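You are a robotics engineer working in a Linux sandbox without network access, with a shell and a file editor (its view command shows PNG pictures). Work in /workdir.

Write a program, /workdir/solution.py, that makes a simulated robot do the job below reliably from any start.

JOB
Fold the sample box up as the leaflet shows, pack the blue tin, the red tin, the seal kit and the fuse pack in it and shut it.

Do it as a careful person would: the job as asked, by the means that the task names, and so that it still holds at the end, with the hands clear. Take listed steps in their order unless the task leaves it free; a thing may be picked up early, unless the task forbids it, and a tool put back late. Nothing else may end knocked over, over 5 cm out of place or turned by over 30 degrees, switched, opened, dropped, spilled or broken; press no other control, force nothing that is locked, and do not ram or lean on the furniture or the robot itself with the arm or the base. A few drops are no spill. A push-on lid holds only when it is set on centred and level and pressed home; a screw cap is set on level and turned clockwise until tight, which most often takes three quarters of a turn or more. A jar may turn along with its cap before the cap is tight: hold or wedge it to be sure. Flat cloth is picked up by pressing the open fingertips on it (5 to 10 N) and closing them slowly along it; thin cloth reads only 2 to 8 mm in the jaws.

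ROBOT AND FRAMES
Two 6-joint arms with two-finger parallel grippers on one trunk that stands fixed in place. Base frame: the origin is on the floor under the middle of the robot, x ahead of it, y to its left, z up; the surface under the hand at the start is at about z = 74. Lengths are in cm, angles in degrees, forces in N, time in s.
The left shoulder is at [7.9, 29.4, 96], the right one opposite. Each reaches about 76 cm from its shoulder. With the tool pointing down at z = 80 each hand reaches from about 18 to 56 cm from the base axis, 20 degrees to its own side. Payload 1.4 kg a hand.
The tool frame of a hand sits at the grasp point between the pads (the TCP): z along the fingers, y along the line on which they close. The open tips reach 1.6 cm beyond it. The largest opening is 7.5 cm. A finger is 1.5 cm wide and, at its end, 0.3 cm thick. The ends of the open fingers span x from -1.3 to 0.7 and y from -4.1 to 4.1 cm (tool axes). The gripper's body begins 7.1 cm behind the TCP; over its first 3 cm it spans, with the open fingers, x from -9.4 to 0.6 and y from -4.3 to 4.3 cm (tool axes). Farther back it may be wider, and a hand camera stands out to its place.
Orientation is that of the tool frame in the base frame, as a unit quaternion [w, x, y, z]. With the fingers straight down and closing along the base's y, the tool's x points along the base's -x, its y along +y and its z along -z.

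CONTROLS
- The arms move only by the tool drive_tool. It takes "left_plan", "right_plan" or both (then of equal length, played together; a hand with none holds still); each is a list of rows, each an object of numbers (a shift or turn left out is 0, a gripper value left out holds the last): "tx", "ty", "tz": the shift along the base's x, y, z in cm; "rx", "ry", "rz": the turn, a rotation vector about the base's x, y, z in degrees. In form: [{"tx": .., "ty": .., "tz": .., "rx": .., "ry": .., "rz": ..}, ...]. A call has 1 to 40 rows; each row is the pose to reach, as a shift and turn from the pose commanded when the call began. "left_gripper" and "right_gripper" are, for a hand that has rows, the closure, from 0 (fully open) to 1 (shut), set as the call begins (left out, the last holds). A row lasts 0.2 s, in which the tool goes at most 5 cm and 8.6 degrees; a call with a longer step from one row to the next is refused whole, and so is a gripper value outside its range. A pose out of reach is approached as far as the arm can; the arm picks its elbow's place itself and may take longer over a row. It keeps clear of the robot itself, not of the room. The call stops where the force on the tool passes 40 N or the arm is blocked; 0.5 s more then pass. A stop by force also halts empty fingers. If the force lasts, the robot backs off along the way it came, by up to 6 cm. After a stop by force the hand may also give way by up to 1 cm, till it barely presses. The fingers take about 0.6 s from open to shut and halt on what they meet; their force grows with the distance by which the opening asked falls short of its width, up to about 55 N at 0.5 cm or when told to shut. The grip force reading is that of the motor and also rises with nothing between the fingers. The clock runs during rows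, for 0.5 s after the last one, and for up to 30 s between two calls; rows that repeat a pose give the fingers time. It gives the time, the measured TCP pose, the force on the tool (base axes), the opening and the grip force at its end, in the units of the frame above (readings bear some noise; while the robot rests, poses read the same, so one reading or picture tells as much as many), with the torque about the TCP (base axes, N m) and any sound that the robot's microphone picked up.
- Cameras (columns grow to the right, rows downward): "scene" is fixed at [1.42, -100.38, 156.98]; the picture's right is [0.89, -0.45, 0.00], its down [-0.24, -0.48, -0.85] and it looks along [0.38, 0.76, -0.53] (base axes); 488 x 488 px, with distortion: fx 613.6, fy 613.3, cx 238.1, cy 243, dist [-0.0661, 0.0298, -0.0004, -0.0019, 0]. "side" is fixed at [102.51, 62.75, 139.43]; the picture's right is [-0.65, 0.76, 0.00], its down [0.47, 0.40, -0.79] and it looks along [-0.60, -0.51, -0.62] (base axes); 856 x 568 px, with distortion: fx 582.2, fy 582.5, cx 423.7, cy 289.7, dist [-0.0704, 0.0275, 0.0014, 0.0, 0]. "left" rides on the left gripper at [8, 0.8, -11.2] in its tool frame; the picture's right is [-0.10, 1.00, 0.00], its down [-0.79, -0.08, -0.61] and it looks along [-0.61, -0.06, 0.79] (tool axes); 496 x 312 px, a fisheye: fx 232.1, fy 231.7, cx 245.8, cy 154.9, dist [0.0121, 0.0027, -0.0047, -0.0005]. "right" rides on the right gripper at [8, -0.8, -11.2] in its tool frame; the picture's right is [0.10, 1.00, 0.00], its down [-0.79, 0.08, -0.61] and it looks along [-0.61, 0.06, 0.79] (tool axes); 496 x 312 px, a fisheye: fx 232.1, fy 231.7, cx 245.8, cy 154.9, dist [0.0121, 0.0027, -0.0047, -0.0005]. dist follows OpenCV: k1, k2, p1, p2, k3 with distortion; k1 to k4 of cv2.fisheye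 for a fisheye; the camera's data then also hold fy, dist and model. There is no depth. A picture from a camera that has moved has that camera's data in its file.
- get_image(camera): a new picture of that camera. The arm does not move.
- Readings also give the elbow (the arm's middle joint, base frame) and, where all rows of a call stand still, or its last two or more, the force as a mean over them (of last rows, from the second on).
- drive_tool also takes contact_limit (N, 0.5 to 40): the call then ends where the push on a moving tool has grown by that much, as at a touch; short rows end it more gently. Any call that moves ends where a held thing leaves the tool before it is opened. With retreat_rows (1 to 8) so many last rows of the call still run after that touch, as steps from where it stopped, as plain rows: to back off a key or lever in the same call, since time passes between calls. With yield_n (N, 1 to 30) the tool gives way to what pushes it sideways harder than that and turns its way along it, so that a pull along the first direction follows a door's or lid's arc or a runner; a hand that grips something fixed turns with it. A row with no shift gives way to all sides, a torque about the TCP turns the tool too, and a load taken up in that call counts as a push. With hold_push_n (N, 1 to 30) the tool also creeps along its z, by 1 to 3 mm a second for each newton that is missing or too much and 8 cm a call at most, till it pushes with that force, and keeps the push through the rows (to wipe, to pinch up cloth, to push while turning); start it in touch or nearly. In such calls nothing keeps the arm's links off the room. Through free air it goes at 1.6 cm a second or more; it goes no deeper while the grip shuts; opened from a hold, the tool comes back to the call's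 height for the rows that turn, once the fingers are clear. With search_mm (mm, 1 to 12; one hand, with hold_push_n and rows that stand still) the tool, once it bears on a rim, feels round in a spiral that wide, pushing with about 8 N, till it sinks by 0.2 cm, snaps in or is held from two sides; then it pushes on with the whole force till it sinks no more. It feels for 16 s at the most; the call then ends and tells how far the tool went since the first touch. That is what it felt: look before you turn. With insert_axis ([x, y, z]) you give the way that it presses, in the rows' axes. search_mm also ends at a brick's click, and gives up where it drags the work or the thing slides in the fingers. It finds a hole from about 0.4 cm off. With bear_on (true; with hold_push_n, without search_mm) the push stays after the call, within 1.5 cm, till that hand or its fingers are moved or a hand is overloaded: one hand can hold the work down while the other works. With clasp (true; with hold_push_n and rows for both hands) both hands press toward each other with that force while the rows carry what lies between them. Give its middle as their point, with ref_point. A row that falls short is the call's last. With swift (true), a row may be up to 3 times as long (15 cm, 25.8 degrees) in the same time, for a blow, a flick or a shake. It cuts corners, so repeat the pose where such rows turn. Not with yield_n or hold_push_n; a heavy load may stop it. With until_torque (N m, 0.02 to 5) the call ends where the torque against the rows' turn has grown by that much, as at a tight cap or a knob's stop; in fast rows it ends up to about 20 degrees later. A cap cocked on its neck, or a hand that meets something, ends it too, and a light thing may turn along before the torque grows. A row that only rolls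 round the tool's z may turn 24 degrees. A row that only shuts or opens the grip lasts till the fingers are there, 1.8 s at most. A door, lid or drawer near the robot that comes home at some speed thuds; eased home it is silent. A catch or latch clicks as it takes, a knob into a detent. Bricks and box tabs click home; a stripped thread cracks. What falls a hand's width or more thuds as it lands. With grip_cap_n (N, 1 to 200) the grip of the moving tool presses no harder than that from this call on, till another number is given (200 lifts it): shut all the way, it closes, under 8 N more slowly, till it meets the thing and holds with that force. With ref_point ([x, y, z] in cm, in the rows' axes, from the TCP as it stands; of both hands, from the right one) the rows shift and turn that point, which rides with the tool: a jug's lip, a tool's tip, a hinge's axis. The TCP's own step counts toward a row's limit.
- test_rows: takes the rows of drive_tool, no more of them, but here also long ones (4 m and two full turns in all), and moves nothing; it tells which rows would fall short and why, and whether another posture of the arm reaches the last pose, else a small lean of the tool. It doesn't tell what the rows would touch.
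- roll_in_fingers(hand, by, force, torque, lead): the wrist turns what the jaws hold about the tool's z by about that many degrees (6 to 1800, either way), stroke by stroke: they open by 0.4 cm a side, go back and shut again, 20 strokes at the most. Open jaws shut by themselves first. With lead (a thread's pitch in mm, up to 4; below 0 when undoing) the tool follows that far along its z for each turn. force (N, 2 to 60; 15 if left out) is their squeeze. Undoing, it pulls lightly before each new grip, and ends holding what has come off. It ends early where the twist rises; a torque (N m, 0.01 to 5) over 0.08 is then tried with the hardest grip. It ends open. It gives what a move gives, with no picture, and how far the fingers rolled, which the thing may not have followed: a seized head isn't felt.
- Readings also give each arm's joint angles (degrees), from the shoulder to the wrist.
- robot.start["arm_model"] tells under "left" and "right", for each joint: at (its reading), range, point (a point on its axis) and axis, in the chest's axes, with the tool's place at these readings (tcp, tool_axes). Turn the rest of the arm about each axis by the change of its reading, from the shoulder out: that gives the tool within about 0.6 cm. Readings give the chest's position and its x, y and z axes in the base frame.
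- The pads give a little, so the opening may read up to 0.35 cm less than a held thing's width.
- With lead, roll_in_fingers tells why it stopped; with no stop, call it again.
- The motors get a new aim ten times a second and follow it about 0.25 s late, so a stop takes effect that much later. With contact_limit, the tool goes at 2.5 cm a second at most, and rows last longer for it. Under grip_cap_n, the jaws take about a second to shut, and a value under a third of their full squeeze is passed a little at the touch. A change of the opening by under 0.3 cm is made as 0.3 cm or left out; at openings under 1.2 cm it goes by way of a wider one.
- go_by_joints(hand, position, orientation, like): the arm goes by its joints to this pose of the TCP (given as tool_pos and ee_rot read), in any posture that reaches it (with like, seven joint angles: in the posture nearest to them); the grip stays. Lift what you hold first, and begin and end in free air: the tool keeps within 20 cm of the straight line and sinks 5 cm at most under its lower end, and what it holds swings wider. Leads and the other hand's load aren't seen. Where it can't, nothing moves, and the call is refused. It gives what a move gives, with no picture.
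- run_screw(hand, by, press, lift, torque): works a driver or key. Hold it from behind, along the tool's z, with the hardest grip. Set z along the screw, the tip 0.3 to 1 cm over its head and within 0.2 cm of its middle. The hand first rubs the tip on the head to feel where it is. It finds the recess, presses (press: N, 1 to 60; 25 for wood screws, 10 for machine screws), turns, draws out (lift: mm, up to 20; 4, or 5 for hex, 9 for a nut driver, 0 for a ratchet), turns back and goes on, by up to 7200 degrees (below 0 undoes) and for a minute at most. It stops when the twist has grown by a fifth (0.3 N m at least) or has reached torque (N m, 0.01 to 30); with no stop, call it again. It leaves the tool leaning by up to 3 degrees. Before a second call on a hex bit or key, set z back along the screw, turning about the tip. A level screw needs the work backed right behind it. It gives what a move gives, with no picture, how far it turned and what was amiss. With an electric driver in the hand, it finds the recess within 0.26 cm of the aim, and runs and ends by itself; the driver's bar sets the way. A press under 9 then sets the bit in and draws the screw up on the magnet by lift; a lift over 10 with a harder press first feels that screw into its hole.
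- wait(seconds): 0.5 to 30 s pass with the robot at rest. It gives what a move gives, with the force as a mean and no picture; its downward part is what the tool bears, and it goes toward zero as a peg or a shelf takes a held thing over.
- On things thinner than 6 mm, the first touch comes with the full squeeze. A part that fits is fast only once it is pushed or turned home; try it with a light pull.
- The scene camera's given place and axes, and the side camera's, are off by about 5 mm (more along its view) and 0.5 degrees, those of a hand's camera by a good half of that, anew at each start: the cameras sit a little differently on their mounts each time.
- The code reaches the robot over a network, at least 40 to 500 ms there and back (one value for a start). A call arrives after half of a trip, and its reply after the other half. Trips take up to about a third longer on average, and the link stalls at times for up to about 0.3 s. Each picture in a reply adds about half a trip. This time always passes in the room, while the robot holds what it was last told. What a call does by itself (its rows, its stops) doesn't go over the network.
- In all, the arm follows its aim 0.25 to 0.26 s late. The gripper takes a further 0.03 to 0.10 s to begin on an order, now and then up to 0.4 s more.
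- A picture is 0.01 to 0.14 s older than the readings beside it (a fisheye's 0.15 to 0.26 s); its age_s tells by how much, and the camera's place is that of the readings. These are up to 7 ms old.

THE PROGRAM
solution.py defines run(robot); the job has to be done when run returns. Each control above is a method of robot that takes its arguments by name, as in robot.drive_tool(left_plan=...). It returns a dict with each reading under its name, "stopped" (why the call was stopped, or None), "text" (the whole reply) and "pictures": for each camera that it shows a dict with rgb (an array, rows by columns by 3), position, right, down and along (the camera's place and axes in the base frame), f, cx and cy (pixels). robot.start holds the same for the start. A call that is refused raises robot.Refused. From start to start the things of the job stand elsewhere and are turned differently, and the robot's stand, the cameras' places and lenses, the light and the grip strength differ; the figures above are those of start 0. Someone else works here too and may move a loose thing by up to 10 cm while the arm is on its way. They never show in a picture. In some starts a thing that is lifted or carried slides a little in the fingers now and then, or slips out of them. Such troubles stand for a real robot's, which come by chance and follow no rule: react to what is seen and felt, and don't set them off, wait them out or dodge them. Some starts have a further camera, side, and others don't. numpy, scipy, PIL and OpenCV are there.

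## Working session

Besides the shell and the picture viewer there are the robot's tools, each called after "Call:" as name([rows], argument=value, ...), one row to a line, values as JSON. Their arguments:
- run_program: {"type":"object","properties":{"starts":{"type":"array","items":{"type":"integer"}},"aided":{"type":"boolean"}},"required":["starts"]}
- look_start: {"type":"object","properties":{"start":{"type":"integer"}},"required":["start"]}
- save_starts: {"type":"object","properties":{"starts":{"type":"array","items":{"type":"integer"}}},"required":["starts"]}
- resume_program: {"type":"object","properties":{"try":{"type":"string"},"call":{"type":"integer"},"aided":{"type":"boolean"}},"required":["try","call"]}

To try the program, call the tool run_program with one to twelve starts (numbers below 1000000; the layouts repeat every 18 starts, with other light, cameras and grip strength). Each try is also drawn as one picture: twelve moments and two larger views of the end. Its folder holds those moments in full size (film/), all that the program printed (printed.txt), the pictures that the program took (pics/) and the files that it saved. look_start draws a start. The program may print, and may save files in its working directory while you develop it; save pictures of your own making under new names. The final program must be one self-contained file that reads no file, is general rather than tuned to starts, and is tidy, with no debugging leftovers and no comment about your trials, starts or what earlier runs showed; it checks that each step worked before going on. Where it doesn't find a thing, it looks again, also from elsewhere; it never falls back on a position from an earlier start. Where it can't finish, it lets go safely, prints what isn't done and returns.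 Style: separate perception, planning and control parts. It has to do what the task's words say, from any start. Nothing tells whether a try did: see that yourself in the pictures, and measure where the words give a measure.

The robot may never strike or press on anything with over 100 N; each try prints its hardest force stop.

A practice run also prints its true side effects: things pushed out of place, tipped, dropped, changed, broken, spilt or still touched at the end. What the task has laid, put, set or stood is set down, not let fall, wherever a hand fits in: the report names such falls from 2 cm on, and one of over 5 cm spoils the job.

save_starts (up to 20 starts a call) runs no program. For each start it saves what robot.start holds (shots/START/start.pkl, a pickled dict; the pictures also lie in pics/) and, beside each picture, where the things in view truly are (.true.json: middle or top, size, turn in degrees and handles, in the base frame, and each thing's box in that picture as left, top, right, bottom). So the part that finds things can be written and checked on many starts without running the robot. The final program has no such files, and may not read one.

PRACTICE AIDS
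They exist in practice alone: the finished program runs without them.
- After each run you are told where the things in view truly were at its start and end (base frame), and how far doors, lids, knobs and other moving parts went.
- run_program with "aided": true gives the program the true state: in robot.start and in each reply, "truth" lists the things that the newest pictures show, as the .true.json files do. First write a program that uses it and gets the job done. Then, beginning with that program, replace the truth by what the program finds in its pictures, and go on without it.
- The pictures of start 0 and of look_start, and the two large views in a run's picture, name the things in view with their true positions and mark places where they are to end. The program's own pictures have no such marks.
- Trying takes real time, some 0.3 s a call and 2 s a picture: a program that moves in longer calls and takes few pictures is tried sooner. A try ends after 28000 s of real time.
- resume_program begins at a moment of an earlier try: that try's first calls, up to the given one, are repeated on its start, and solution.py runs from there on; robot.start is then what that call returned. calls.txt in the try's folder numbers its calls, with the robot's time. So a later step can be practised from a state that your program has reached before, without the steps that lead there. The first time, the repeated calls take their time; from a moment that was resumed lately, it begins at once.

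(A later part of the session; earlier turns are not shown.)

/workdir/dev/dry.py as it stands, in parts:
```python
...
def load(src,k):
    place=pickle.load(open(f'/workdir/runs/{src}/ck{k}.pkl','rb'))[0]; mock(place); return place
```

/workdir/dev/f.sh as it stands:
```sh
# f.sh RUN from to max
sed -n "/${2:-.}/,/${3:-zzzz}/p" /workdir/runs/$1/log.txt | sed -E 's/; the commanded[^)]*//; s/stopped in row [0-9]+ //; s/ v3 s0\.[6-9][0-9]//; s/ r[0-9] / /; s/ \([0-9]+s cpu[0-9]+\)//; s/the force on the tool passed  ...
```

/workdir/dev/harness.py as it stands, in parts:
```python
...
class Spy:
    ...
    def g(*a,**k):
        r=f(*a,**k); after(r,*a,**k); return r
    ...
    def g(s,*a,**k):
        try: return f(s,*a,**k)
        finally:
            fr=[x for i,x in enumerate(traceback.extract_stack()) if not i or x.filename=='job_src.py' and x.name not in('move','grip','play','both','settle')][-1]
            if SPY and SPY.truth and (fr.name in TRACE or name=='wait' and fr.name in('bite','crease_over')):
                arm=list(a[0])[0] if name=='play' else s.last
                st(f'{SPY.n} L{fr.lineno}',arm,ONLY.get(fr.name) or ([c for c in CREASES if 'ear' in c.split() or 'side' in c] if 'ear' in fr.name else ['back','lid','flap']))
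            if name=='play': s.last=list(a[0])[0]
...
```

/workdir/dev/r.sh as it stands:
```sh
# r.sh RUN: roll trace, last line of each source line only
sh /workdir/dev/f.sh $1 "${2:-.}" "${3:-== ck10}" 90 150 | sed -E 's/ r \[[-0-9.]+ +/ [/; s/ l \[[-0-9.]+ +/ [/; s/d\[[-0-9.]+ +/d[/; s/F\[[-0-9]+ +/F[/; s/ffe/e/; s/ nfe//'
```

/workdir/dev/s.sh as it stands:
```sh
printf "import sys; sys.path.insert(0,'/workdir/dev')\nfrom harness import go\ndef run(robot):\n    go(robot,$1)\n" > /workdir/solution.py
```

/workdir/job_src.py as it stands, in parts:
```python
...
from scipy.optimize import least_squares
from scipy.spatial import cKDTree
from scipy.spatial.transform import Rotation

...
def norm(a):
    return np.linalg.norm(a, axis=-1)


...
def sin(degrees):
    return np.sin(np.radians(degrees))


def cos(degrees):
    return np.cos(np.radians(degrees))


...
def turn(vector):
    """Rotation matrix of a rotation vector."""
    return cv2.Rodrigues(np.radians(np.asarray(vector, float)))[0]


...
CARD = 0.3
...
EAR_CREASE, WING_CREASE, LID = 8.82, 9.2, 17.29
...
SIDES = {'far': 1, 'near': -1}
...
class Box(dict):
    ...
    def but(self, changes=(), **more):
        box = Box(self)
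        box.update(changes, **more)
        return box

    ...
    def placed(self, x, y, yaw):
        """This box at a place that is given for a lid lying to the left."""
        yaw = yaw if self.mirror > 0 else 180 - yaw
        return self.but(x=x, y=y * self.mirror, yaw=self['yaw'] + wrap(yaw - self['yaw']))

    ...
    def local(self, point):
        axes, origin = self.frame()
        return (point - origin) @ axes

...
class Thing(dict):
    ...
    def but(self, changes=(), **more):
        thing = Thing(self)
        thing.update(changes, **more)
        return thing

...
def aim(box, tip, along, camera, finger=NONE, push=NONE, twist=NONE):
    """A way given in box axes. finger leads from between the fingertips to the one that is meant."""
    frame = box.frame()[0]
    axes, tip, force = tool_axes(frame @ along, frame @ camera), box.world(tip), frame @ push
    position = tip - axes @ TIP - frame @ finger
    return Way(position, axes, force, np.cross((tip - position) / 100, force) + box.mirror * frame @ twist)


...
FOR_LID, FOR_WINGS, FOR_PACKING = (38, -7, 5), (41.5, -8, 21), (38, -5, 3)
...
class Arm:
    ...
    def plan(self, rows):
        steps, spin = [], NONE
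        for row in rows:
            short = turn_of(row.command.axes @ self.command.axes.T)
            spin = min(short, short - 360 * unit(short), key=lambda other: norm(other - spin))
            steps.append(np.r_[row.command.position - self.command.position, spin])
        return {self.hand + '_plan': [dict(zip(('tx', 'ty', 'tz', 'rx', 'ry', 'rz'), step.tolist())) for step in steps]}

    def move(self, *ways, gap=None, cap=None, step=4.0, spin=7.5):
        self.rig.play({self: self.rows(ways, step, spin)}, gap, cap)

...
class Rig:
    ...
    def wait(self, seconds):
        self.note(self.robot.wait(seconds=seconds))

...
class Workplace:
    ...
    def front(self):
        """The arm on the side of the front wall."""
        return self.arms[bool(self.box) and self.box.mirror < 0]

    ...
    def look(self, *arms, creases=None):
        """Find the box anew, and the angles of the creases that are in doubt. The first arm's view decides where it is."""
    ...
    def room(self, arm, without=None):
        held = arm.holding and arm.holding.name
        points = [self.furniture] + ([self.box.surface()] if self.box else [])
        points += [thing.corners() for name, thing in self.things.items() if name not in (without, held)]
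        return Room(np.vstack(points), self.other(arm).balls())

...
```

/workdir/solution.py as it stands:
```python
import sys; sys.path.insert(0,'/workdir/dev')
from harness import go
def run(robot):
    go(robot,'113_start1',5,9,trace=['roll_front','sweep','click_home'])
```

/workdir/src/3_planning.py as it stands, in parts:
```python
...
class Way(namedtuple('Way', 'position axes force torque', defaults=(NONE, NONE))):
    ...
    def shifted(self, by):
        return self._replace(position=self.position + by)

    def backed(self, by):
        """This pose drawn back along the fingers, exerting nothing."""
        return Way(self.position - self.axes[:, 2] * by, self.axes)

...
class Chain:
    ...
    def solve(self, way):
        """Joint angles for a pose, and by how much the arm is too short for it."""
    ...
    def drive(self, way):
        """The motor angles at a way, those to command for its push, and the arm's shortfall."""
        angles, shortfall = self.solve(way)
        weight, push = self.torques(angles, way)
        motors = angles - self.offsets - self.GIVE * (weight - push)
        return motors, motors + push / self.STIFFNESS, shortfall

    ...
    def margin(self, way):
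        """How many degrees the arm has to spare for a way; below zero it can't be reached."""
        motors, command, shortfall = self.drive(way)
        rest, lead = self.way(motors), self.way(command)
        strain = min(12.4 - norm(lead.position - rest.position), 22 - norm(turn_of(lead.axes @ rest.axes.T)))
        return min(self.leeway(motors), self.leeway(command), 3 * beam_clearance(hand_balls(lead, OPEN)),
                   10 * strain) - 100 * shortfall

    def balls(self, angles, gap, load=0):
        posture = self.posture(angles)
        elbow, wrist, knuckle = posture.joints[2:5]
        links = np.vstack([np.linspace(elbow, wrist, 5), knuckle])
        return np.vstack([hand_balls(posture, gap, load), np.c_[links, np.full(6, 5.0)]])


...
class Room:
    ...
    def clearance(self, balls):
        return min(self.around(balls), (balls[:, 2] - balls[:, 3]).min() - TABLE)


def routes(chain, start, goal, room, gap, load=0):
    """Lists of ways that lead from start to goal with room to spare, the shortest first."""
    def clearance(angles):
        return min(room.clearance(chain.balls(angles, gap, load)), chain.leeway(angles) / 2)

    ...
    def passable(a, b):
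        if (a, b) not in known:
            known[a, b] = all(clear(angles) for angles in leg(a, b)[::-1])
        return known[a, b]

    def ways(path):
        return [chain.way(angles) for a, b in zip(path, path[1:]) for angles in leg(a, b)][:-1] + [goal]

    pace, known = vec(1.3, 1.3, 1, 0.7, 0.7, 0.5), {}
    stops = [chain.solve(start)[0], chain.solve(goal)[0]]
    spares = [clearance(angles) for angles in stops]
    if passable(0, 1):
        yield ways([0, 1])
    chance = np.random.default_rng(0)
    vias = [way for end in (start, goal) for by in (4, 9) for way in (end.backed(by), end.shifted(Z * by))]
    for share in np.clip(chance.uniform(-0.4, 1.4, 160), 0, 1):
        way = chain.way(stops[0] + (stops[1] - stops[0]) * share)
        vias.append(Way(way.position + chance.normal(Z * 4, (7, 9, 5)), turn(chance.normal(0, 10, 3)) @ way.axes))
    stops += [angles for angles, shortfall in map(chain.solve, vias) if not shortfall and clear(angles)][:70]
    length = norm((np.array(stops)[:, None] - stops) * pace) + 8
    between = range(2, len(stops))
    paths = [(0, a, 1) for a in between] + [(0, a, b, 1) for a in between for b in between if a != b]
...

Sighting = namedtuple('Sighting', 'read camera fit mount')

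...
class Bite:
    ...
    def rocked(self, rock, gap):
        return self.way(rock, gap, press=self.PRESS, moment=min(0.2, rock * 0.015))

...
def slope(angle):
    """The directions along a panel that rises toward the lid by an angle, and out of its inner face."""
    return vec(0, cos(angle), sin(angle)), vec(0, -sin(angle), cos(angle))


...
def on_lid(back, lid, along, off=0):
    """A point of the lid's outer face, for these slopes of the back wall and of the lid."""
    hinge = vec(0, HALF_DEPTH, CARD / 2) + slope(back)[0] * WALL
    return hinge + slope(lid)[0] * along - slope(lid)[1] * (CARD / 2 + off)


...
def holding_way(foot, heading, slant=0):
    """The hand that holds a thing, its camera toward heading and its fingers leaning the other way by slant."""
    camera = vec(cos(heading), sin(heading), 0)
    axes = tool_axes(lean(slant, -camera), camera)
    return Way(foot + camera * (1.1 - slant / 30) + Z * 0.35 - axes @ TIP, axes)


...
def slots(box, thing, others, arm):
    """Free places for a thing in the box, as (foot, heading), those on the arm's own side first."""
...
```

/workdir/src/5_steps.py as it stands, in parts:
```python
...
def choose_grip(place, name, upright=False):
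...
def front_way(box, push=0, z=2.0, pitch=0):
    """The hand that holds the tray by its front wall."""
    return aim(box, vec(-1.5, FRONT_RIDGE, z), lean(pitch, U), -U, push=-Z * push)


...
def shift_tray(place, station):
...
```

Call:
resume_program(try="113_start1", call=376, aided=true)

```text
start 1: the program ran to its end; ended at 757 s after 133 calls; force stops 0; side effects: none; picture: runs/114_start1/film.png
truly, at the start (base frame, cm): sample box middle [33.1, -12.1, 74.1], turned 4.0 degrees; blue tin middle [40.4, -39.5, 74.9], turned -31.0 degrees; sample box inside top [33.1, -11.9, 74.3], turned 4.0 degrees; red tin middle [28.9, -43.5, 74.9], turned 62.0 degrees; seal kit middle [54.9, 21.3, 74.9], turned 115.0 degrees; fuse pack middle [35.4, 30.8, 74.9], turned -142.0 degrees; sample box back wall middle [32.4, -0.4, 74.1], turned to -0.0 degrees (shut 90.0, open 0.0); sample box lid middle [31.7, 10.6, 74.1], turned to 0.0 degrees (shut 90.0, open 0.0); sample box left back ear middle [20.3, -1.3, 74.1], turned to 0.0 degrees (shut 90.0, open 0.0); sample box left lid wing middle [20.6, 10.3, 74.1], turned to 0.0 degrees (shut 90.0, open 0.0); sample box inner wall middle [34.2, -29.2, 74.1], turned to 0.0 degrees (shut 90.0, open 0.0); sample box wall top middle [34.0, -26.4, 74.1], turned to -0.0 degrees (shut 90.0, open 0.0); sample box front wall middle [33.8, -23.7, 74.1], turned to -0.0 degrees (shut 90.0, open 0.0); sample box left front ear middle [21.8, -24.5, 74.1], turned to -0.0 degrees (shut 90.0, open 0.0); sample box right lid wing middle [42.7, 11.7, 74.1], turned to 0.0 degrees (shut 90.0, open 0.0); sample box right back ear middle [44.4, 0.3, 74.1], turned to 0.0 degrees (shut 90.0, open 0.0)
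truly, at the end (base frame, cm): sample box middle [35.4, -3.6, 74.2], turned -5.0 degrees; blue tin middle [40.4, -39.5, 74.9], turned -31.0 degrees; sample box inside top [35.4, -3.4, 74.3], turned -5.0 degrees; red tin middle [28.9, -43.5, 74.9], turned 62.0 degrees; seal kit middle [53.1, 37.9, 74.9], turned 136.0 degrees; fuse pack middle [34.7, 41.9, 74.9], turned -122.0 degrees; sample box wall top middle [34.6, -12.4, 79.1], turned to 79.8 degrees (shut 90.0, open 0.0); sample box inner wall middle [34.7, -12.0, 76.8], turned to 99.2 degrees (shut 90.0, open 0.0); sample box front wall middle [34.6, -12.7, 76.6], turned to 89.5 degrees (shut 90.0, open 0.0); sample box left front ear middle [27.9, -11.8, 76.6], turned to 89.6 degrees (shut 90.0, open 0.0); sample box left back ear middle [29.3, 6.1, 76.6], turned to 83.2 degrees (shut 90.0, open 0.0); sample box right front ear middle [41.3, -13.0, 76.6], turned to 89.6 degrees (shut 90.0, open 0.0); sample box right back ear middle [43.0, 4.9, 76.6], turned to 83.3 degrees (shut 90.0, open 0.0); sample box back wall middle [36.4, 8.0, 74.2], turned to 0.0 degrees (shut 90.0, open 0.0); sample box left side middle [25.8, -2.8, 76.6], turned to 90.0 degrees (shut 90.0, open 0.0); sample box right side middle [45.0, -4.4, 76.6], turned to 90.4 degrees (shut 90.0, open 0.0)
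truly, parts that move: sample box back wall turns from 90 (shut) to 0 (open) degrees: -0 at the start, -1.4 to 0.2 on the way, 0 at the end; sample box lid turns from 90 (shut) to 0 (open) degrees: 0 at the start, -0.1 to 1.1 on the way, 0 at the end; sample box left back ear turns from 90 (shut) to 0 (open) degrees: 0 at the start, -40.2 to 160.5 on the way, 83.2 at the end; sample box left lid wing turns from 90 (shut) to 0 (open) degrees: 0 at the start, 0 to 0.1 on the way, 0.1 at the end; sample box inner wall turns from 90 (shut) to 0 (open) degrees: 0 at the start, 0 to 109.9 on the way, 99.2 at the end; sample box wall top turns from 90 (shut) to 0 (open) degrees: -0 at the start, -0.1 to 98.3 on the way, 79.8 at the end; sample box front wall turns from 90 (shut) to 0 (open) degrees: -0 at the start, -0.8 to 90.6 on the way, 89.5 at the end; sample box left front ear turns from 90 (shut) to 0 (open) degrees: -0 at the start, -40.3 to 160.5 on the way, 89.6 at the end
```

```bash
cd /workdir; sh dev/r.sh 114_start1 . '== ck10' | cut -c1-130 | tail -48
```

```text
 look 388 e(1.0,0.2,1) at(35.5,-3.9,-7) e -36/-36
 look 400 e(1.1,0.2,1) at(35.6,-3.9,-6) e 80/83
 look 405 e(1.1,0.2,1) at(35.6,-3.9,-6) -18/-18
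 look 416 e(1.1,0.3,0) at(35.5,-3.9,-7) 82/83
== ck6 n417 t617 fold the front ears in (35.5,-3.9,-7) fs 89 e 82 fbe -36 ns 89 83 nbe -18
 look 428 e(1.0,0.2,1) at(35.5,-3.9,-7) fbe -37/-36
 look 441 e(1.1,0.2,0) at(35.5,-3.9,-7) fbe 90/83
 look 447 e(1.1,0.3,0) at(35.5,-3.9,-7) nbe -18/-18
 look 459 e(1.0,0.2,1) at(35.3,-3.9,-6) nbe 82/83
== ck7 n460 t679 fold the back ears in (35.3,-3.9,-6) fs 90 e 82 fbe 83 ns 89 83 nbe 83
 look 479 e(1.2,0.1,1) at(35.4,-3.5,-5) f50/49
== ck8 n479 t707 raise the front wall (35.4,-3.5,-5) f49 t1 i1 fs 87 e 84 fbe 83 ns 89 86 nbe 83
 look 483 v2 s0.72 e(0.8,-0.3,1) at(35.4,-3.5,-5)
 487 [-11.2 6.3] d[0.3 0.3] F[3 1] g5.62 f90 t4 i3 e 90 90 fs 86
 488 [-10.4 6.6] d[0.5 0.2] F[5 1] g5.90 f91 t14 i12 e 90 90 fs 86
 489 [-9.6 6.2] d[0.3 0.3] F[4 -4] g5.91 f91 t28 i13 e 91 90 fs 86
 490 [-8.8 5.3] d[0.2 0.3] F[1 -6] g5.94 f90 t47 i13 e 92 90 fs 86
 491 [-13 7.1] d[0 -0.2] F[0 3] g5.91 f74 t26 i3 e 88 88 fs 86
 492 [-10.4 6.4] d[-0.9 -0.2] F[5 -4] g5.90 f90 t35 i6 e 91 90 fs 86
 493 [-9.4 4.9] d[-0.9 -0.2] F[0 -6] g5.93 f90 t67 i10 e 93 90 fs 87
 494 [-9.3 3.3] d[-1.2 -0.3] F[1 -8] g5.93 f90 t97 i13 e 92 90 fs 90
 495 [-9 2.4] d[-0.8 -0.2] F[1 -9] g5.94 f91 t98 i26 e 92 90 fs 90
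 496 [-8.5 2.3] d[-0.5 -0.1] F[-1 -5] g5.17 f90 t98 i33 e 90 90 fs 90
 497 [-7.7 1.4] d[0.2 -0.1] F[0 -4] g4.38 f90 t98 i40 e 90 90 fs 90
 498 [-8.4 1.1] d[0.6 -0.3] F[-5 0] g2.62 f90 t98 i59 e 90 90 fs 90
 499 [-8.9 1.1] d[0.1 -0.3] F[0 -3] g1.33 f90 t70 i103 e 90 90 fs 90
 500 [-9.1 1.1] d[-0.1 -0.3] F[-1 -2] g0.84 f90 t70 i110 e 90 90 fs 90
== ck9 n500 t738 roll the front wall over (35.4,-3.5,-5) f90 t70 i110 fs 90 e 90 fbe 83 ns 90 90 nbe 83
 501 [-9 1.1] d[0 -0] F[0 -1] g1.84 f90 t70 i108
 502 [-9.1 1.5] d[-0.2 -0.4] F[0 2] g1.84 f90 t70 i108
 503 [-9 1.6] d[-0.1 -0.3] F[0 1] g0.88 f90 t70 i110
 504 [-9.1 1.2] d[-0.3 -0.1] F[-15 -24] g0.90 f90 t76 i104
 TEXT 505 750.9 ['heard: click, click']
 505 [-9.1 1.2] d[-0.3 -0.1] F[-14 -26] g0.90 f90 t80 i100
 506 [-9 1.5] d[-0.2 0.1] F[3 -6] g0.89 f90 t80 i100
 507 [-9 1.5] d[0 0] F[0 0] g2.19 f90 t80 i99
 508 [-8.9 7.7] d[-0.1 -0.3] F[-1 3] g2.19 f90 t80 i99
== ck10 n509 t756 lock the tabs (35.4,-3.6,-5) f90 t80 i99 fs 90 e 90 fbe 83 ns 90 90 nbe 83
```

```bash
cd /workdir; cat > /tmp/e.py <<'E'
import sys; sys.path.insert(0,'/workdir/dev'); from ed import sub
sub(5,("        while over and arm.gap","    except Trouble:\n        arm.move(plan.rocked"),
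'''        for share in (0.3, 0.55, 0.8, 1) if over else ():
            r = rock - 7 * share
            gap = plan.gap(r, 90 + rock + (peak - 90 - rock) * share)
            arm.move(*2 * [plan.way(r, gap, press=plan.PRESS + 3, moment=-0.2)], gap=min(gap, arm.gap - 0.3), cap=34)
''',
"""    except Trouble:
        arm.move(plan.rocked(rock, arm.gap))
    place.rig.wait(4)""","""    except Trouble:
        arm.move(plan.rocked(rock, arm.gap))
    place.rig.wait(3)""",
"angle, 155 + 5 * max(1, folds))","angle, min(170, 152 + 5 * max(1, folds)))",
"if angle > 89 - min(folds, 6):","if angle > 89 - min(folds, 8):")
sub(3,"self.depth = min(5.7,","self.depth = min(6,")
E
python3 /tmp/e.py; sh dev/s.sh "'113_start1',4,4,trace=['bite']"
```

```text
(no output)
```

Call:
resume_program(try="113_start1", call=201, aided=true)

```text
start 1: the program ran to its end; ended at 454 s after 110 calls; force stops 0; side effects: none; picture: runs/115_start1/film.png
truly, at the start (base frame, cm): sample box middle [33.1, -12.1, 74.1], turned 4.0 degrees; blue tin middle [40.4, -39.5, 74.9], turned -31.0 degrees; sample box inside top [33.1, -11.9, 74.3], turned 4.0 degrees; red tin middle [28.9, -43.5, 74.9], turned 62.0 degrees; seal kit middle [54.9, 21.3, 74.9], turned 115.0 degrees; fuse pack middle [35.4, 30.8, 74.9], turned -142.0 degrees; sample box back wall middle [32.4, -0.4, 74.1], turned to -0.0 degrees (shut 90.0, open 0.0); sample box lid middle [31.7, 10.6, 74.1], turned to 0.0 degrees (shut 90.0, open 0.0); sample box left back ear middle [20.3, -1.3, 74.1], turned to 0.0 degrees (shut 90.0, open 0.0); sample box left lid wing middle [20.6, 10.3, 74.1], turned to 0.0 degrees (shut 90.0, open 0.0); sample box inner wall middle [34.2, -29.2, 74.1], turned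 to 0.0 degrees (shut 90.0, open 0.0); sample box wall top middle [34.0, -26.4, 74.1], turned to -0.0 degrees (shut 90.0, open 0.0); sample box front wall middle [33.8, -23.7, 74.1], turned to -0.0 degrees (shut 90.0, open 0.0); sample box left front ear middle [21.8, -24.5, 74.1], turned to -0.0 degrees (shut 90.0, open 0.0); sample box right lid wing middle [42.7, 11.7, 74.1], turned to 0.0 degrees (shut 90.0, open 0.0); sample box right back ear middle [44.4, 0.3, 74.1], turned to 0.0 degrees (shut 90.0, open 0.0)
truly, at the end (base frame, cm): sample box middle [35.0, -3.4, 74.2], turned -6.0 degrees; blue tin middle [40.4, -39.5, 74.9], turned -31.0 degrees; red tin middle [28.9, -43.5, 74.9], turned 62.0 degrees; seal kit middle [53.1, 37.9, 74.9], turned 136.0 degrees; fuse pack middle [34.7, 41.9, 74.9], turned -122.0 degrees; sample box right side middle [44.8, -4.5, 76.6], turned to 86.2 degrees (shut 90.0, open 0.0); sample box right front ear middle [44.0, -16.1, 76.6], turned to -9.7 degrees (shut 90.0, open 0.0); sample box front wall middle [33.7, -14.9, 74.2], turned to 0.0 degrees (shut 90.0, open 0.0); sample box lid middle [37.6, 19.2, 74.1], turned to 0.0 degrees (shut 90.0, open 0.0); sample box wall top middle [33.4, -17.7, 74.2], turned to -0.0 degrees (shut 90.0, open 0.0); sample box right back ear middle [46.5, 7.0, 76.6], turned to -9.7 degrees (shut 90.0, open 0.0); sample box inner wall middle [33.1, -20.4, 74.2], turned to -0.0 degrees (shut 90.0, open 0.0); sample box back wall middle [36.3, 8.2, 74.1], turned to -0.0 degrees (shut 90.0, open 0.0); sample box left lid wing middle [26.6, 20.8, 74.2], turned to 0.1 degrees (shut 90.0, open 0.0); sample box right lid wing middle [48.7, 18.3, 74.2], turned to 0.1 degrees (shut 90.0, open 0.0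); sample box lid flap middle [38.8, 29.8, 74.2], turned to 0.0 degrees (shut 90.0, open 0.0)
truly, parts that move: sample box back wall turns from 90 (shut) to 0 (open) degrees: -0 at the start, -0 to 0.1 on the way, -0 at the end; sample box lid turns from 90 (shut) to 0 (open) degrees: 0 at the start, -0.1 to 0 on the way, 0 at the end; sample box left back ear turns from 90 (shut) to 0 (open) degrees: 0 at the start, -40.2 to 0.5 on the way, -18.1 at the end; sample box left lid wing turns from 90 (shut) to 0 (open) degrees: 0 at the start, 0 to 0.1 on the way, 0.1 at the end; sample box inner wall turns from 90 (shut) to 0 (open) degrees: 0 at the start, 0 to 0 on the way, -0 at the end; sample box wall top turns from 90 (shut) to 0 (open) degrees: -0 at the start, -0 to -0 on the way, -0 at the end; sample box front wall turns from 90 (shut) to 0 (open) degrees: -0 at the start, -0 to 0.2 on the way, 0 at the end; sample box left front ear turns from 90 (shut) to 0 (open) degrees: -0 at the start, -40.3 to 0.5 on the way, -18.1 at the end
```

```bash
cd /workdir; cat > dev/b.sh <<'E'
sh /workdir/dev/f.sh $1 "${2:-.}" "${3:-== ck5}" 400 140 | grep -v "^ *anchor" | sed -E 's/at\([^)]*\)//' | awk '/look.*[nf]s|==|TEXT|PRINT|FAIL/ || /[nf]s (1[2-9][0-9])/' | cut -c1-110
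E
sh dev/b.sh 115_start1
```

```text
 look 233 e(1.2,0.2,1)  fs 1/0
 look 248 e(1.2,0.0,1)  fs 5/5
 look 263 e(1.2,0.0,1)  fs 12/12
 look 277 e(1.3,-0.0,1)  fs 32/32
 284 r [6 -4.9 1 ] d[-0.2 0.2 0 ] F[-2 -1 -27] g2.25 fs 125 ns 88
 285 r [5.9 -4.9 0.9] d[-0.3 0.2 0 ] F[-2 3 -26] g1.93 fs 133 ns 88
 286 r [5.9 -4.9 0.8] d[-0.2 0.2 -0 ] F[-1 2 -26] g1.72 fs 137 ns 88
 287 r [6 -4.8 0.9] d[-0 0.3 0.1] F[-1 1 -26] g1.55 fs 139 ns 88
 288 r [6 -4.8 0.9] d[-0 0.3 0.1] F[-1 3 -26] g1.54 fs 139 ns 88
 look 294 e(1.1,-0.1,1)  fs 83/81 ffe -2/0 fbe 0/0
 300 r [4 -4.9 2.1] d[-0.3 0.3 0.1] F[-1 -1 -27] g4.87 fs 124 ns 88
 301 r [3.8 -4.8 1.8] d[-0.3 0.4 0.1] F[0 1 -27] g4.33 fs 131 ns 88
 302 r [3.6 -4.8 1.5] d[-0.3 0.4 0.1] F[0 1 -27] g3.80 fs 138 ns 88
 303 r [3.6 -4.9 1.4] d[-0.2 0.3 0.1] F[0 1 -28] g3.52 fs 142 ns 88
 304 r [3.6 -4.8 1.4] d[-0.1 0.3 0.2] F[0 3 -27] g3.26 fs 146 ns 88
 305 r [3.6 -4.8 1.4] d[-0.1 0.4 0.2] F[0 2 -27] g3.25 fs 146 ns 88
 look 311 e(1.0,0.1,1)  fs 88/86 ffe -11/-10 fbe -10/-10
== ck5 n311 t453 raise the far side (35.0,-3.4,-6) fs 86 ffe -10 fbe -10 ns 88 nfe -18 nbe -18
```

```bash
cd /workdir; sed -i 's/min(170, 152 + 5 \* max(1, folds))/min(170, 156 + 5 * max(1, folds))/' src/5_steps.py; grep -h -A12 "== ck12" runs/110_start6/log.txt | cut -c1-200; grep -h "== ck1[123]" runs/110_start*/log.txt | sed -E 's/.*(wing|lid) \(/(/' | cut -c1-150; cat > /tmp/d2.py <<'E'
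import sys; sys.path.insert(0,'/workdir/dev')
from dry import *
import itertools
place=load('110_start6',12)
def wway(box,side,angle,back=0,moment=0,cl=18,pitch=0):
    out=U*SIDES[side]
    along, inner = slope(box['back'] + box['lid'])
    across = out * cos(angle) + inner * sin(angle)
    tip = on_lid(box['back'], box['back'] + box['lid'], 13.2 + back, -CARD / 2) + out * WING_CREASE + across * 2.7
    clear = np.clip(0.26 * (angle - 90), 0, cl)+pitch
    return aim(box, tip, -along * cos(clear) - across * sin(clear), -across, twist=np.cross(out, inner) * moment)
for side,tilt in (('near',29),('far',15)):
  for back in (33,38):
    box=place.box.placed(*FOR_WINGS).but(back=back+2,lid=5,tilt=.92*tilt)
    print(side,back)
    for a,b in ((0,6),(0,0),(40,0),(64,6),(90,4),(90,0),(130,0),(160,0)):
        w=wway(box,side,a,b,.2*(b==0)); print('  ',a,b,'%.0f'%place.back.chain.margin(w),place.back.chain.drive(w)[1].round(0),w.tip.round(0))
print(place.back.chain.limits.T)
E
python3 /tmp/d2.py
```

```text
== ck12 n472 t832 (90s cpu2) bend the far wing (42.1,-7.8,22) front 90 top 80 inner 101 back 90 lid 6 flap -8 fs 89 ffe 90 fbe 84 fw 91 ns 89 nfe 90 nbe 84
 look 483 v4 s0.62 e(0.4,0.8,1) at(41.8,-7.2,22) back 35/38 nw 4/0
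 TEXT 486 862.8 ['left SHORT: row 19 (row 19: joint 4 at its end (1 is at the shoulder); short by 0.4 cm and 7.0 degrees)']
 anchor 487 left 1.0s [0.1 -0 -0 ] 
PRINT 487 bend the near wing: a move was cut short (out of reach) (42.0,-6.9,21,t29) front 90 top 80 inner 101 back 38 lid 11 flap -8 fs 89 ffe 90 fbe 84 fw 91 ns 89 nfe 90 nbe 84 nw 121
 right r [-2.3 -9.1 2.1] d[0 0.4 -0.3] r1 F[2 -1 -2] g0.86 x 42
 look 500 v3 s0.81 e(0.9,0.8,1) at(42.4,-7.7,22) back 35/38 nw 64/64
 look 503 v1 s0.70 e(0.6,0.5,0) at(42.4,-7.7,22)
 TEST left hand would fall short: row 26, 27, 28, 29, 30, 31, 32 (row 26: joint 4 at its end (1 is at the shoulder); short by 0.7 cm and 1.0 degrees; no clear posture reaches the last pose from here; 
 TEST left hand would fall short: row 28, 29, 30, 31, 32 (row 28: joint 4 at its end (1 is at the shoulder); short by 0.7 cm and 1.0 degrees; no clear posture reaches the last pose from here; it does 
 TEST left hand would fall short: row 29, 30, 31, 32, 33 (row 29: joint 4 at its end (1 is at the shoulder); short by 0.7 cm and 2.0 degrees; no clear posture reaches the last pose from here; it does 
 TEST left hand would fall short: row 30, 31, 32, 33, 34 (row 30: joint 4 at its end (1 is at the shoulder); short by 1.4 cm and 1.0 degrees; no clear posture reaches the last pose from here; it does 
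 TEST left hand would fall short: row 30, 31, 32, 33, 34, 35, 36 (row 30: joint 4 at its end (1 is at the shoulder); short by 1.0 cm and 2.0 degrees; no clear posture reaches the last pose from here; 
(38.9,-7.0,6) front 90 top 80 inner 101 back 90 lid 10 flap 1 fs 89 ffe 90 fbe 84 ns 89 nfe 90 nbe 84
(42.6,-7.9,22) front 90 top 79 inner 101 back 38 lid 7 flap -7 fs 89 ffe 90 fbe 84 fw 91 ns 89 nfe 90 nbe 84
(42.9,-8.0,23) front 90 top 79 inner 101 back 36 lid 7 flap -10 fs 89 ffe 90 fbe 84 fw 91 ns 89 nfe 90 nbe 84 nw 88
(38.4,-7.0,7) front 90 top 80 inner 101 back 90 lid 9 flap 1 fs 89 ffe 90 fbe 84 ns 89 nfe 90 nbe 84
(42.1,-7.6,22) front 90 top 79 inner 101 back 37 lid 5 flap -6 fs 89 ffe 90 fbe 84 fw 90 ns 89 nfe 90 nbe 84
(42.7,-7.5,23) front 90 top 80 inner 101 back 35 lid 5 flap -10 fs 89 ffe 90 fbe 84 fw 90 ns 89 nfe 90 nbe 84 nw 87
(37.8,-7.2,4) front 90 top 79 inner 102 back 90 lid 9 flap 1 fs 89 ffe 90 fbe 90 ns 89 nfe 90 nbe 84
(41.2,-8.3,21) front 90 top 78 inner 102 back 90 lid 6 flap -7 fs 89 ffe 90 fbe 84 fw 90 ns 89 nfe 90 nbe 84
(41.4,-7.8,22) front 90 top 78 inner 102 back 34 lid 6 flap -11 fs 89 ffe 90 fbe 84 fw 90 ns 89 nfe 90 nbe 84 nw 89
(38.4,-6.8,6) front 90 top 80 inner 101 back 90 lid 10 fs 89 ffe 90 fbe 90 ns 89 nfe 90 nbe 85
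(42.1,-7.8,22) front 90 top 80 inner 101 back 90 lid 6 flap -8 fs 89 ffe 90 fbe 84 fw 91 ns 89 nfe 90 nbe 84
(39.0,-6.7,6) front 90 top 74 inner 106 back 90 lid 10 fs 89 ffe 90 fbe 90 ns 89 nfe 90 nbe 84
(42.7,-7.9,21) front 90 top 73 inner 108 back 90 lid 5 flap -8 fs 89 ffe 90 fbe 84 fw 90 ns 89 nfe 90 nbe 84
near 33
   0 6 13 [ 61. -11. 101.  67.  85. -96.] [ 24.   4. 104.]
   0 0 4 [ 62.  -7. 111.  54.  86. -94.] [25.  1. 99.]
   40 0 9 [ 59.   3.  96.  58.  85. -57.] [ 26.   0. 100.]
   64 6 15 [ 55.   6.  79.  73.  83. -38.] [ 26.   2. 105.]
   90 4 17 [ 49.  10.  77.  71.  81. -17.] [ 28.   2. 104.]
   90 0 20 [ 50.  12.  84.  63.  81. -15.] [ 29.   0. 100.]
   130 0 11 [41. 24. 69. 77. 75. 14.] [ 30.   1. 100.]
   160 0 8 [32. 25. 73. 80. 64. 32.] [30.  3. 99.]
near 38
   0 6 13 [ 62.  -2.  89.  75.  86. -95.] [ 25.   2. 105.]
   0 0 6 [ 62.   0. 101.  62.  86. -94.] [26.  0. 99.]
   40 0 11 [ 60.  11.  85.  66.  86. -56.] [ 27.  -1. 100.]
   64 6 5 [ 56.  17.  63.  83.  84. -37.] [ 27.   0. 106.]
   90 4 7 [ 51.  20.  62.  81.  83. -16.] [ 29.  -0. 104.]
   90 0 16 [ 52.  21.  71.  72.  83. -14.] [ 29.  -1. 100.]
   130 0 0 [43. 33. 53. 88. 77. 16.] [ 30.  -0. 100.]
   160 0 -1 [34. 33. 59. 89. 67. 35.] [ 31.   1. 100.]
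far 33
   0 6 28 [-1. 23. 83. 60. 54. 26.] [44. 18. 98.]
   0 0 41 [ 4. 26. 89. 47. 56. 30.] [46. 15. 93.]
   40 0 38 [10. 25. 84. 49. 58. -3.] [45. 13. 94.]
   64 6 27 [  9.  18.  81.  61.  58. -27.] [44. 16. 99.]
   90 4 34 [ 14.  13.  90.  54.  60. -47.] [43. 14. 98.]
   90 0 42 [ 17.  16.  93.  45.  61. -45.] [44. 12. 94.]
   130 0 41 [ 27.   7. 106.  41.  75. -77.] [42. 11. 94.]
   160 0 17 [  32.   -4.  126.   24.   85. -101.] [41. 12. 93.]
far 38
   0 6 22 [ 3. 26. 74. 66. 60. 29.] [45. 16. 99.]
   0 0 34 [ 7. 29. 81. 54. 61. 32.] [46. 13. 94.]
   40 0 31 [13. 29. 75. 57. 63. -2.] [46. 12. 95.]
   64 6 20 [ 13.  23.  69.  68.  63. -24.] [ 44.  14. 100.]
   90 4 27 [ 18.  18.  79.  61.  65. -45.] [44. 12. 99.]
   90 0 35 [ 21.  21.  84.  53.  66. -44.] [44. 10. 95.]
   130 0 39 [ 30.  13.  96.  48.  79. -75.] [43. 10. 95.]
   160 0 18 [  35.    1.  117.   32.   89. -100.] [41. 11. 94.]
[[-148.  -88.    2.  -88.    2. -118.]
 [ 173.  118.  175.   88.  178.  118.]]
```

```bash
cd /workdir; cat > /tmp/d2.py <<'E'
import sys; sys.path.insert(0,'/workdir/dev')
from dry import *
import itertools
place=load('110_start6',12)
def wway(box,side,angle,back=0,moment=0,cl=18,at=13.2):
    out=U*SIDES[side]
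    along, inner = slope(box['back'] + box['lid'])
    across = out * cos(angle) + inner * sin(angle)
    tip = on_lid(box['back'], box['back'] + box['lid'], at + back, -CARD / 2) + out * WING_CREASE + across * 2.7
    clear = np.clip(0.26 * (angle - 90), 0, cl)
    return aim(box, tip, -along * cos(clear) - across * sin(clear), -across, twist=np.cross(out, inner) * moment)
res=[]
for x,y,yaw,tilt in itertools.product((39.5,41.5,43.5),(-10,-8,-5),(15,21,27,33),(15,19,23,27)):
    ms=[]
    for e in (-4,4):
        box=place.box.placed(x,y,yaw).but(back=39+e,lid=6,tilt=tilt)
        ms.append([place.back.chain.margin(wway(box,'near',a,b,.2*(b==0))) for a,b in ((0,6),(0,0),(64,6),(130,0),(160,0))])
    h=place.front.chain.margin(front_way(box,4))
    res.append((min(np.min(ms),h),x,y,yaw,tilt,np.min(ms,0).round(),round(h)))
for r in sorted(res,key=lambda r:-r[0])[:14]: print('%.0f'%r[0],*r[1:])
print()
for r in res:
    if r[1:4]==(41.5,-8,21): print('%.0f'%r[0],*r[1:])
E
python3 /tmp/d2.py
```

```text
0 39.5 -5 15 23 [8. 0. 9. 5. 1.] 46
0 43.5 -10 33 23 [8. 0. 2. 1. 8.] 16
0 43.5 -8 33 23 [8. 0. 5. 4. 9.] 16
0 41.5 -5 21 23 [8. 0. 9. 6. 3.] 36
0 39.5 -8 15 23 [8. 0. 8. 4. 0.] 45
0 43.5 -5 33 23 [8. 0. 8. 7. 9.] 14
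0 43.5 -5 27 23 [8. 0. 8. 5. 5.] 24
0 43.5 -8 27 23 [8. 0. 6. 2. 4.] 24
0 41.5 -8 21 23 [8. 0. 8. 3. 2.] 36
0 41.5 -10 21 23 [8. 0. 7. 1. 1.] 35
-0 43.5 -5 21 23 [12.  2.  8.  3. -0.] 31
-0 43.5 -10 27 23 [ 8.  0.  4. -0.  3.] 23
-1 39.5 -10 15 23 [ 8.  0.  8.  2. -1.] 44
-1 41.5 -10 27 23 [ 8. -1.  6.  3.  6.] 29

-10 41.5 -8 21 15 [ -3. -10.   8.  11.  16.] 39
-5 41.5 -8 21 19 [ 4. -5. 12. 15. 12.] 37
0 41.5 -8 21 23 [8. 0. 8. 3. 2.] 36
-14 41.5 -8 21 27 [  6.   5.  -6. -14. -11.] 34
```

```bash
cd /workdir; cat > /tmp/e.py <<'E'
import sys; sys.path.insert(0,'/workdir/dev'); from ed import sub
sub(5,("    name, out, tilt = side + ' wing'","    shift_tray(place, FOR_WINGS)"),
'''    name, out = side + ' wing', U * SIDES[side]
    arm, holder = place.back, place.front
    steepness = 57 if side == 'far' else 71 if place.box[name] < 30 else 64
    tilt = np.clip(steepness - place.box['back'] - place.box['lid'], 8, 32)

    def way(angle, back=0, moment=0):
        box = place.box
        rise = box['back'] - np.clip(0.15 * (angle - 60), 0, 10) * (side == 'near' and moment > 0)
        along, inner = slope(rise + box['lid'])
        across = out * cos(angle) + inner * sin(angle)
        tip = on_lid(rise, rise + box['lid'], 13.2 + back, -CARD / 2) + out * WING_CREASE + across * 2.7
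        clear = np.clip(0.26 * (angle - 90), 0, 18)
        return aim(box, tip, -along * cos(clear) - across * sin(clear), -across, twist=np.cross(out, inner) * moment)

''')
E
python3 /tmp/e.py; sed -n '/== ck17/,$p' runs/110_start1/log.txt | cut -c1-170 | head -14; cat > /tmp/d3.py <<'E'
import sys; sys.path.insert(0,'/workdir/dev')
from dry import *
place=load('110_start1',17)
th=place.things['fuse pack']; g=choose_grip(place,'fuse pack',True); print(th,g._replace(arm=g.arm.hand)); arm=g.arm
w=holding_way(th.foot,g.heading).backed(4).shifted(Z*2)
others=[place.things[n] for n in place.packed]; print([place.box.local(o.foot) for o in others])
arm.holding=g; room=place.room(arm)
a0=arm.chain.solve(w)[0]; print(a0, room.clearance(arm.chain.balls(a0,4,th.radius)))
for foot,h in slots(place.box,th,others,arm):
    goal=holding_way(foot,h).shifted(Z*7); a1=arm.chain.solve(goal)[0]; print(foot,h,a1,arm.chain.margin(goal),room.clearance(arm.chain.balls(a1,4,th.radius)))
    print([round(room.clearance(arm.chain.balls(a,4,th.radius)),1) for a in np.linspace(a0,a1,15)])
    t=time.time(); print(next((len(r) for r in routes(arm.chain,w,goal,room,4,th.radius)),None),time.time()-t)
print(place.box)
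E
python3 /tmp/d3.py
```

```text
== ck17 n672 t1082 (25s cpu1) pack the seal kit (39.5,-4.9,3) front 90 top 79 inner 100 back 29 lid 8 flap 56 fs 89 ffe 90 fbe 82 fw 91 ns 89 nfe 90 nbe 84 nw 88
 close True fuse pack [33.9 42.2] e[0.8 -0.3] 1
 pick fuse pack ('left', 237, 0, 3.9)
PRINT 678 pack the fuse pack: the left hand finds no free way (39.5,-4.9,3) front 90 top 79 inner 100 back 29 lid 8 flap 56 fs 89 ffe 90 fbe 82 fw 91 ns 89 nfe 90 nbe 84 
 left l [-4 46.5 5.9] d[-0.2 0 -0.4] r0 F[0 0 2] g3.90 x 40
 set fuse pack [34 42] e[0.7 0.1] 0
 look 686 v1 s0.88 e(1.2,0.7,0) at(39.5,-4.9,3)
 close True fuse pack [33.8 42.3] e[0.9 -0.2] 2
 pick fuse pack ('left', 236, 0, 3.92)
PRINT 692 pack the fuse pack: the left hand finds no free way (39.5,-4.9,3) front 90 top 79 inner 100 back 29 lid 8 flap 56 fs 89 ffe 90 fbe 82 fw 91 ns 89 nfe 90 nbe 84 
 left l [-4.1 46.6 6 ] d[-0.2 0.1 -0.3] r0 F[0 1 2] g3.92 x 40
 set fuse pack [34 42] e[0.7 0.2] 1
 close True fuse pack [33.9 42.4] e[0.8 -0.2] 2
 pick fuse pack ('left', 234, 0, 3.92)
{'name': 'fuse pack', 'x': np.float64(34.0), 'y': np.float64(42.0), 'z': np.float64(74.0), 'yaw': np.float64(57.581924955781744)} Grip(name='fuse pack', arm='left', heading=np.float64(237.58192495578174), slant=0, width=4.0, gap=7.5)
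[array([ 4.2, -3.5,  0.3]), array([-4.3, -3.6,  0.3]), array([4.6, 3.8, 0.3])]
[-27.1  24.3 113.4  42.3  90.   30.4] 5.850500265547879
[33.9 -0.7 74.3] 92.54876521213052 [ 50.7  44.6  76.5  58.9  90.  -36.8] 29.526205631924846 3.2099572290069935
[np.float64(5.9), np.float64(6.0), np.float64(6.1), np.float64(6.3), np.float64(3.7), np.float64(0.4), np.float64(-1.4), np.float64(-1.3), np.float64(-0.3), np.float64(-0.4), np.float64(-0.5), np.float64(1.2), np.float64(3.3), np.float64(2.7), np.float64(3.2)]
36 2.95383358001709
{'front': np.float64(89.11737154908455), 'top': 80, 'inner': 100, 'back': np.float64(29.15562702643247), 'lid': np.float64(8.551033169181958), 'flap': np.float64(58.89019547179369), 'far side': 88, 'far front ear': np.float64(81.22459018441282), 'far back ear': np.float64(84.51778473126767), 'far wing': np.float64(90.13179852101798), 'near side': 88, 'near front ear': np.float64(80.0), 'near back ear': np.float64(80.0), 'near wing': np.float64(84.74021581900124), 'x': np.float64(38.43664815379511), 'y': np.float64(-5.127994549596587), 'yaw': np.float64(2.548765212130521), 'tilt': 0}
```

```bash
cd /workdir; cat > /tmp/e.py <<'E'
import sys; sys.path.insert(0,'/workdir/dev'); from ed import sub
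sub(1,"from scipy.spatial import cKDTree\n","from scipy.sparse.csgraph import dijkstra\nfrom scipy.spatial import cKDTree\n")
sub(3,"for angles in leg(a, b)[::-1])","for angles in chance.permutation(leg(a, b)))",
"    pace, known = vec(1.3, 1.3, 1, 0.7, 0.7, 0.5), {}","    pace, known, chance = vec(1.3, 1.3, 1, 0.7, 0.7, 0.5), {}, np.random.default_rng()",
("    chance = np.random.default_rng(0)","Sighting = "),
'''    vias = [way for end in (start, goal) for by in (4, 9, 14) for way in (end.backed(by), end.shifted(Z * by))]
    for share in np.clip(chance.uniform(-0.3, 1.3, 300), 0, 1):
        way = chain.way(stops[0] + (stops[1] - stops[0]) * share)
        vias.append(Way(way.position + chance.normal(Z * 5, (7, 9, 6)), turn(chance.normal(0, 10, 3)) @ way.axes))
    stops += [angles for angles, shortfall in map(chain.solve, vias) if not shortfall and clear(angles)][:100]
    length = norm((np.array(stops)[:, None] - stops) * pace) + 8
    length[0, 1] = np.inf
    for _ in range(2500):
        before, path = dijkstra(length, indices=0, return_predecessors=True)[1], [1]
        while path[0] > 0:
            path.insert(0, before[path[0]])
        if path[0] < 0:
            return
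        legs = list(zip(path, path[1:]))
        blocked = next((pair for pair in legs if not passable(*pair)), None)
        if blocked is None:
            yield ways(path)
        length[blocked or legs[len(legs) // 2]] = np.inf


''')
E
python3 /tmp/e.py; cat >> /tmp/d3.py <<'E'
for i in range(8):
    t=time.time(); print(next((len(r) for r in routes(arm.chain,w,goal,room,4,th.radius)),None),round(time.time()-t,1),end='; ')
E
python3 /tmp/d3.py | tail -1; head -12 runs/110_start3/log.txt | cut -c1-200; ls runs/110_start3/pics | head -30
```

```text
36 0.8; 37 0.9; 35 1.1; 35 0.7; 35 1.2; 43 2.2; 35 0.8; 36 1.4; PRINT 47 find the box: the left hand does not see the flat box well (31.2,0.7,-9) 
PRINT 89 find the box: the left hand does not see the flat box well (31.2,0.7,-9) 
PRINT 131 find the box: the left hand does not see the flat box well (31.2,0.7,-9) 
FAIL 0 find the box n 131 Trouble('gave up') (31.2,0.7,-9) 
[]
000_left.json
000_left.png
000_right.json
000_right.png
000_scene.json
000_scene.png
000_side.json
000_side.png
008_scene.json
008_scene.png
009_side.json
009_side.png
010_right.json
010_right.png
011_left.json
011_left.png
016_right.json
016_right.png
020_right.json
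020_right.png
023_right.json
023_right.png
027_right.json
027_right.png
031_right.json
031_right.png
040_left.json
040_left.png
044_left.json
044_left.png
```

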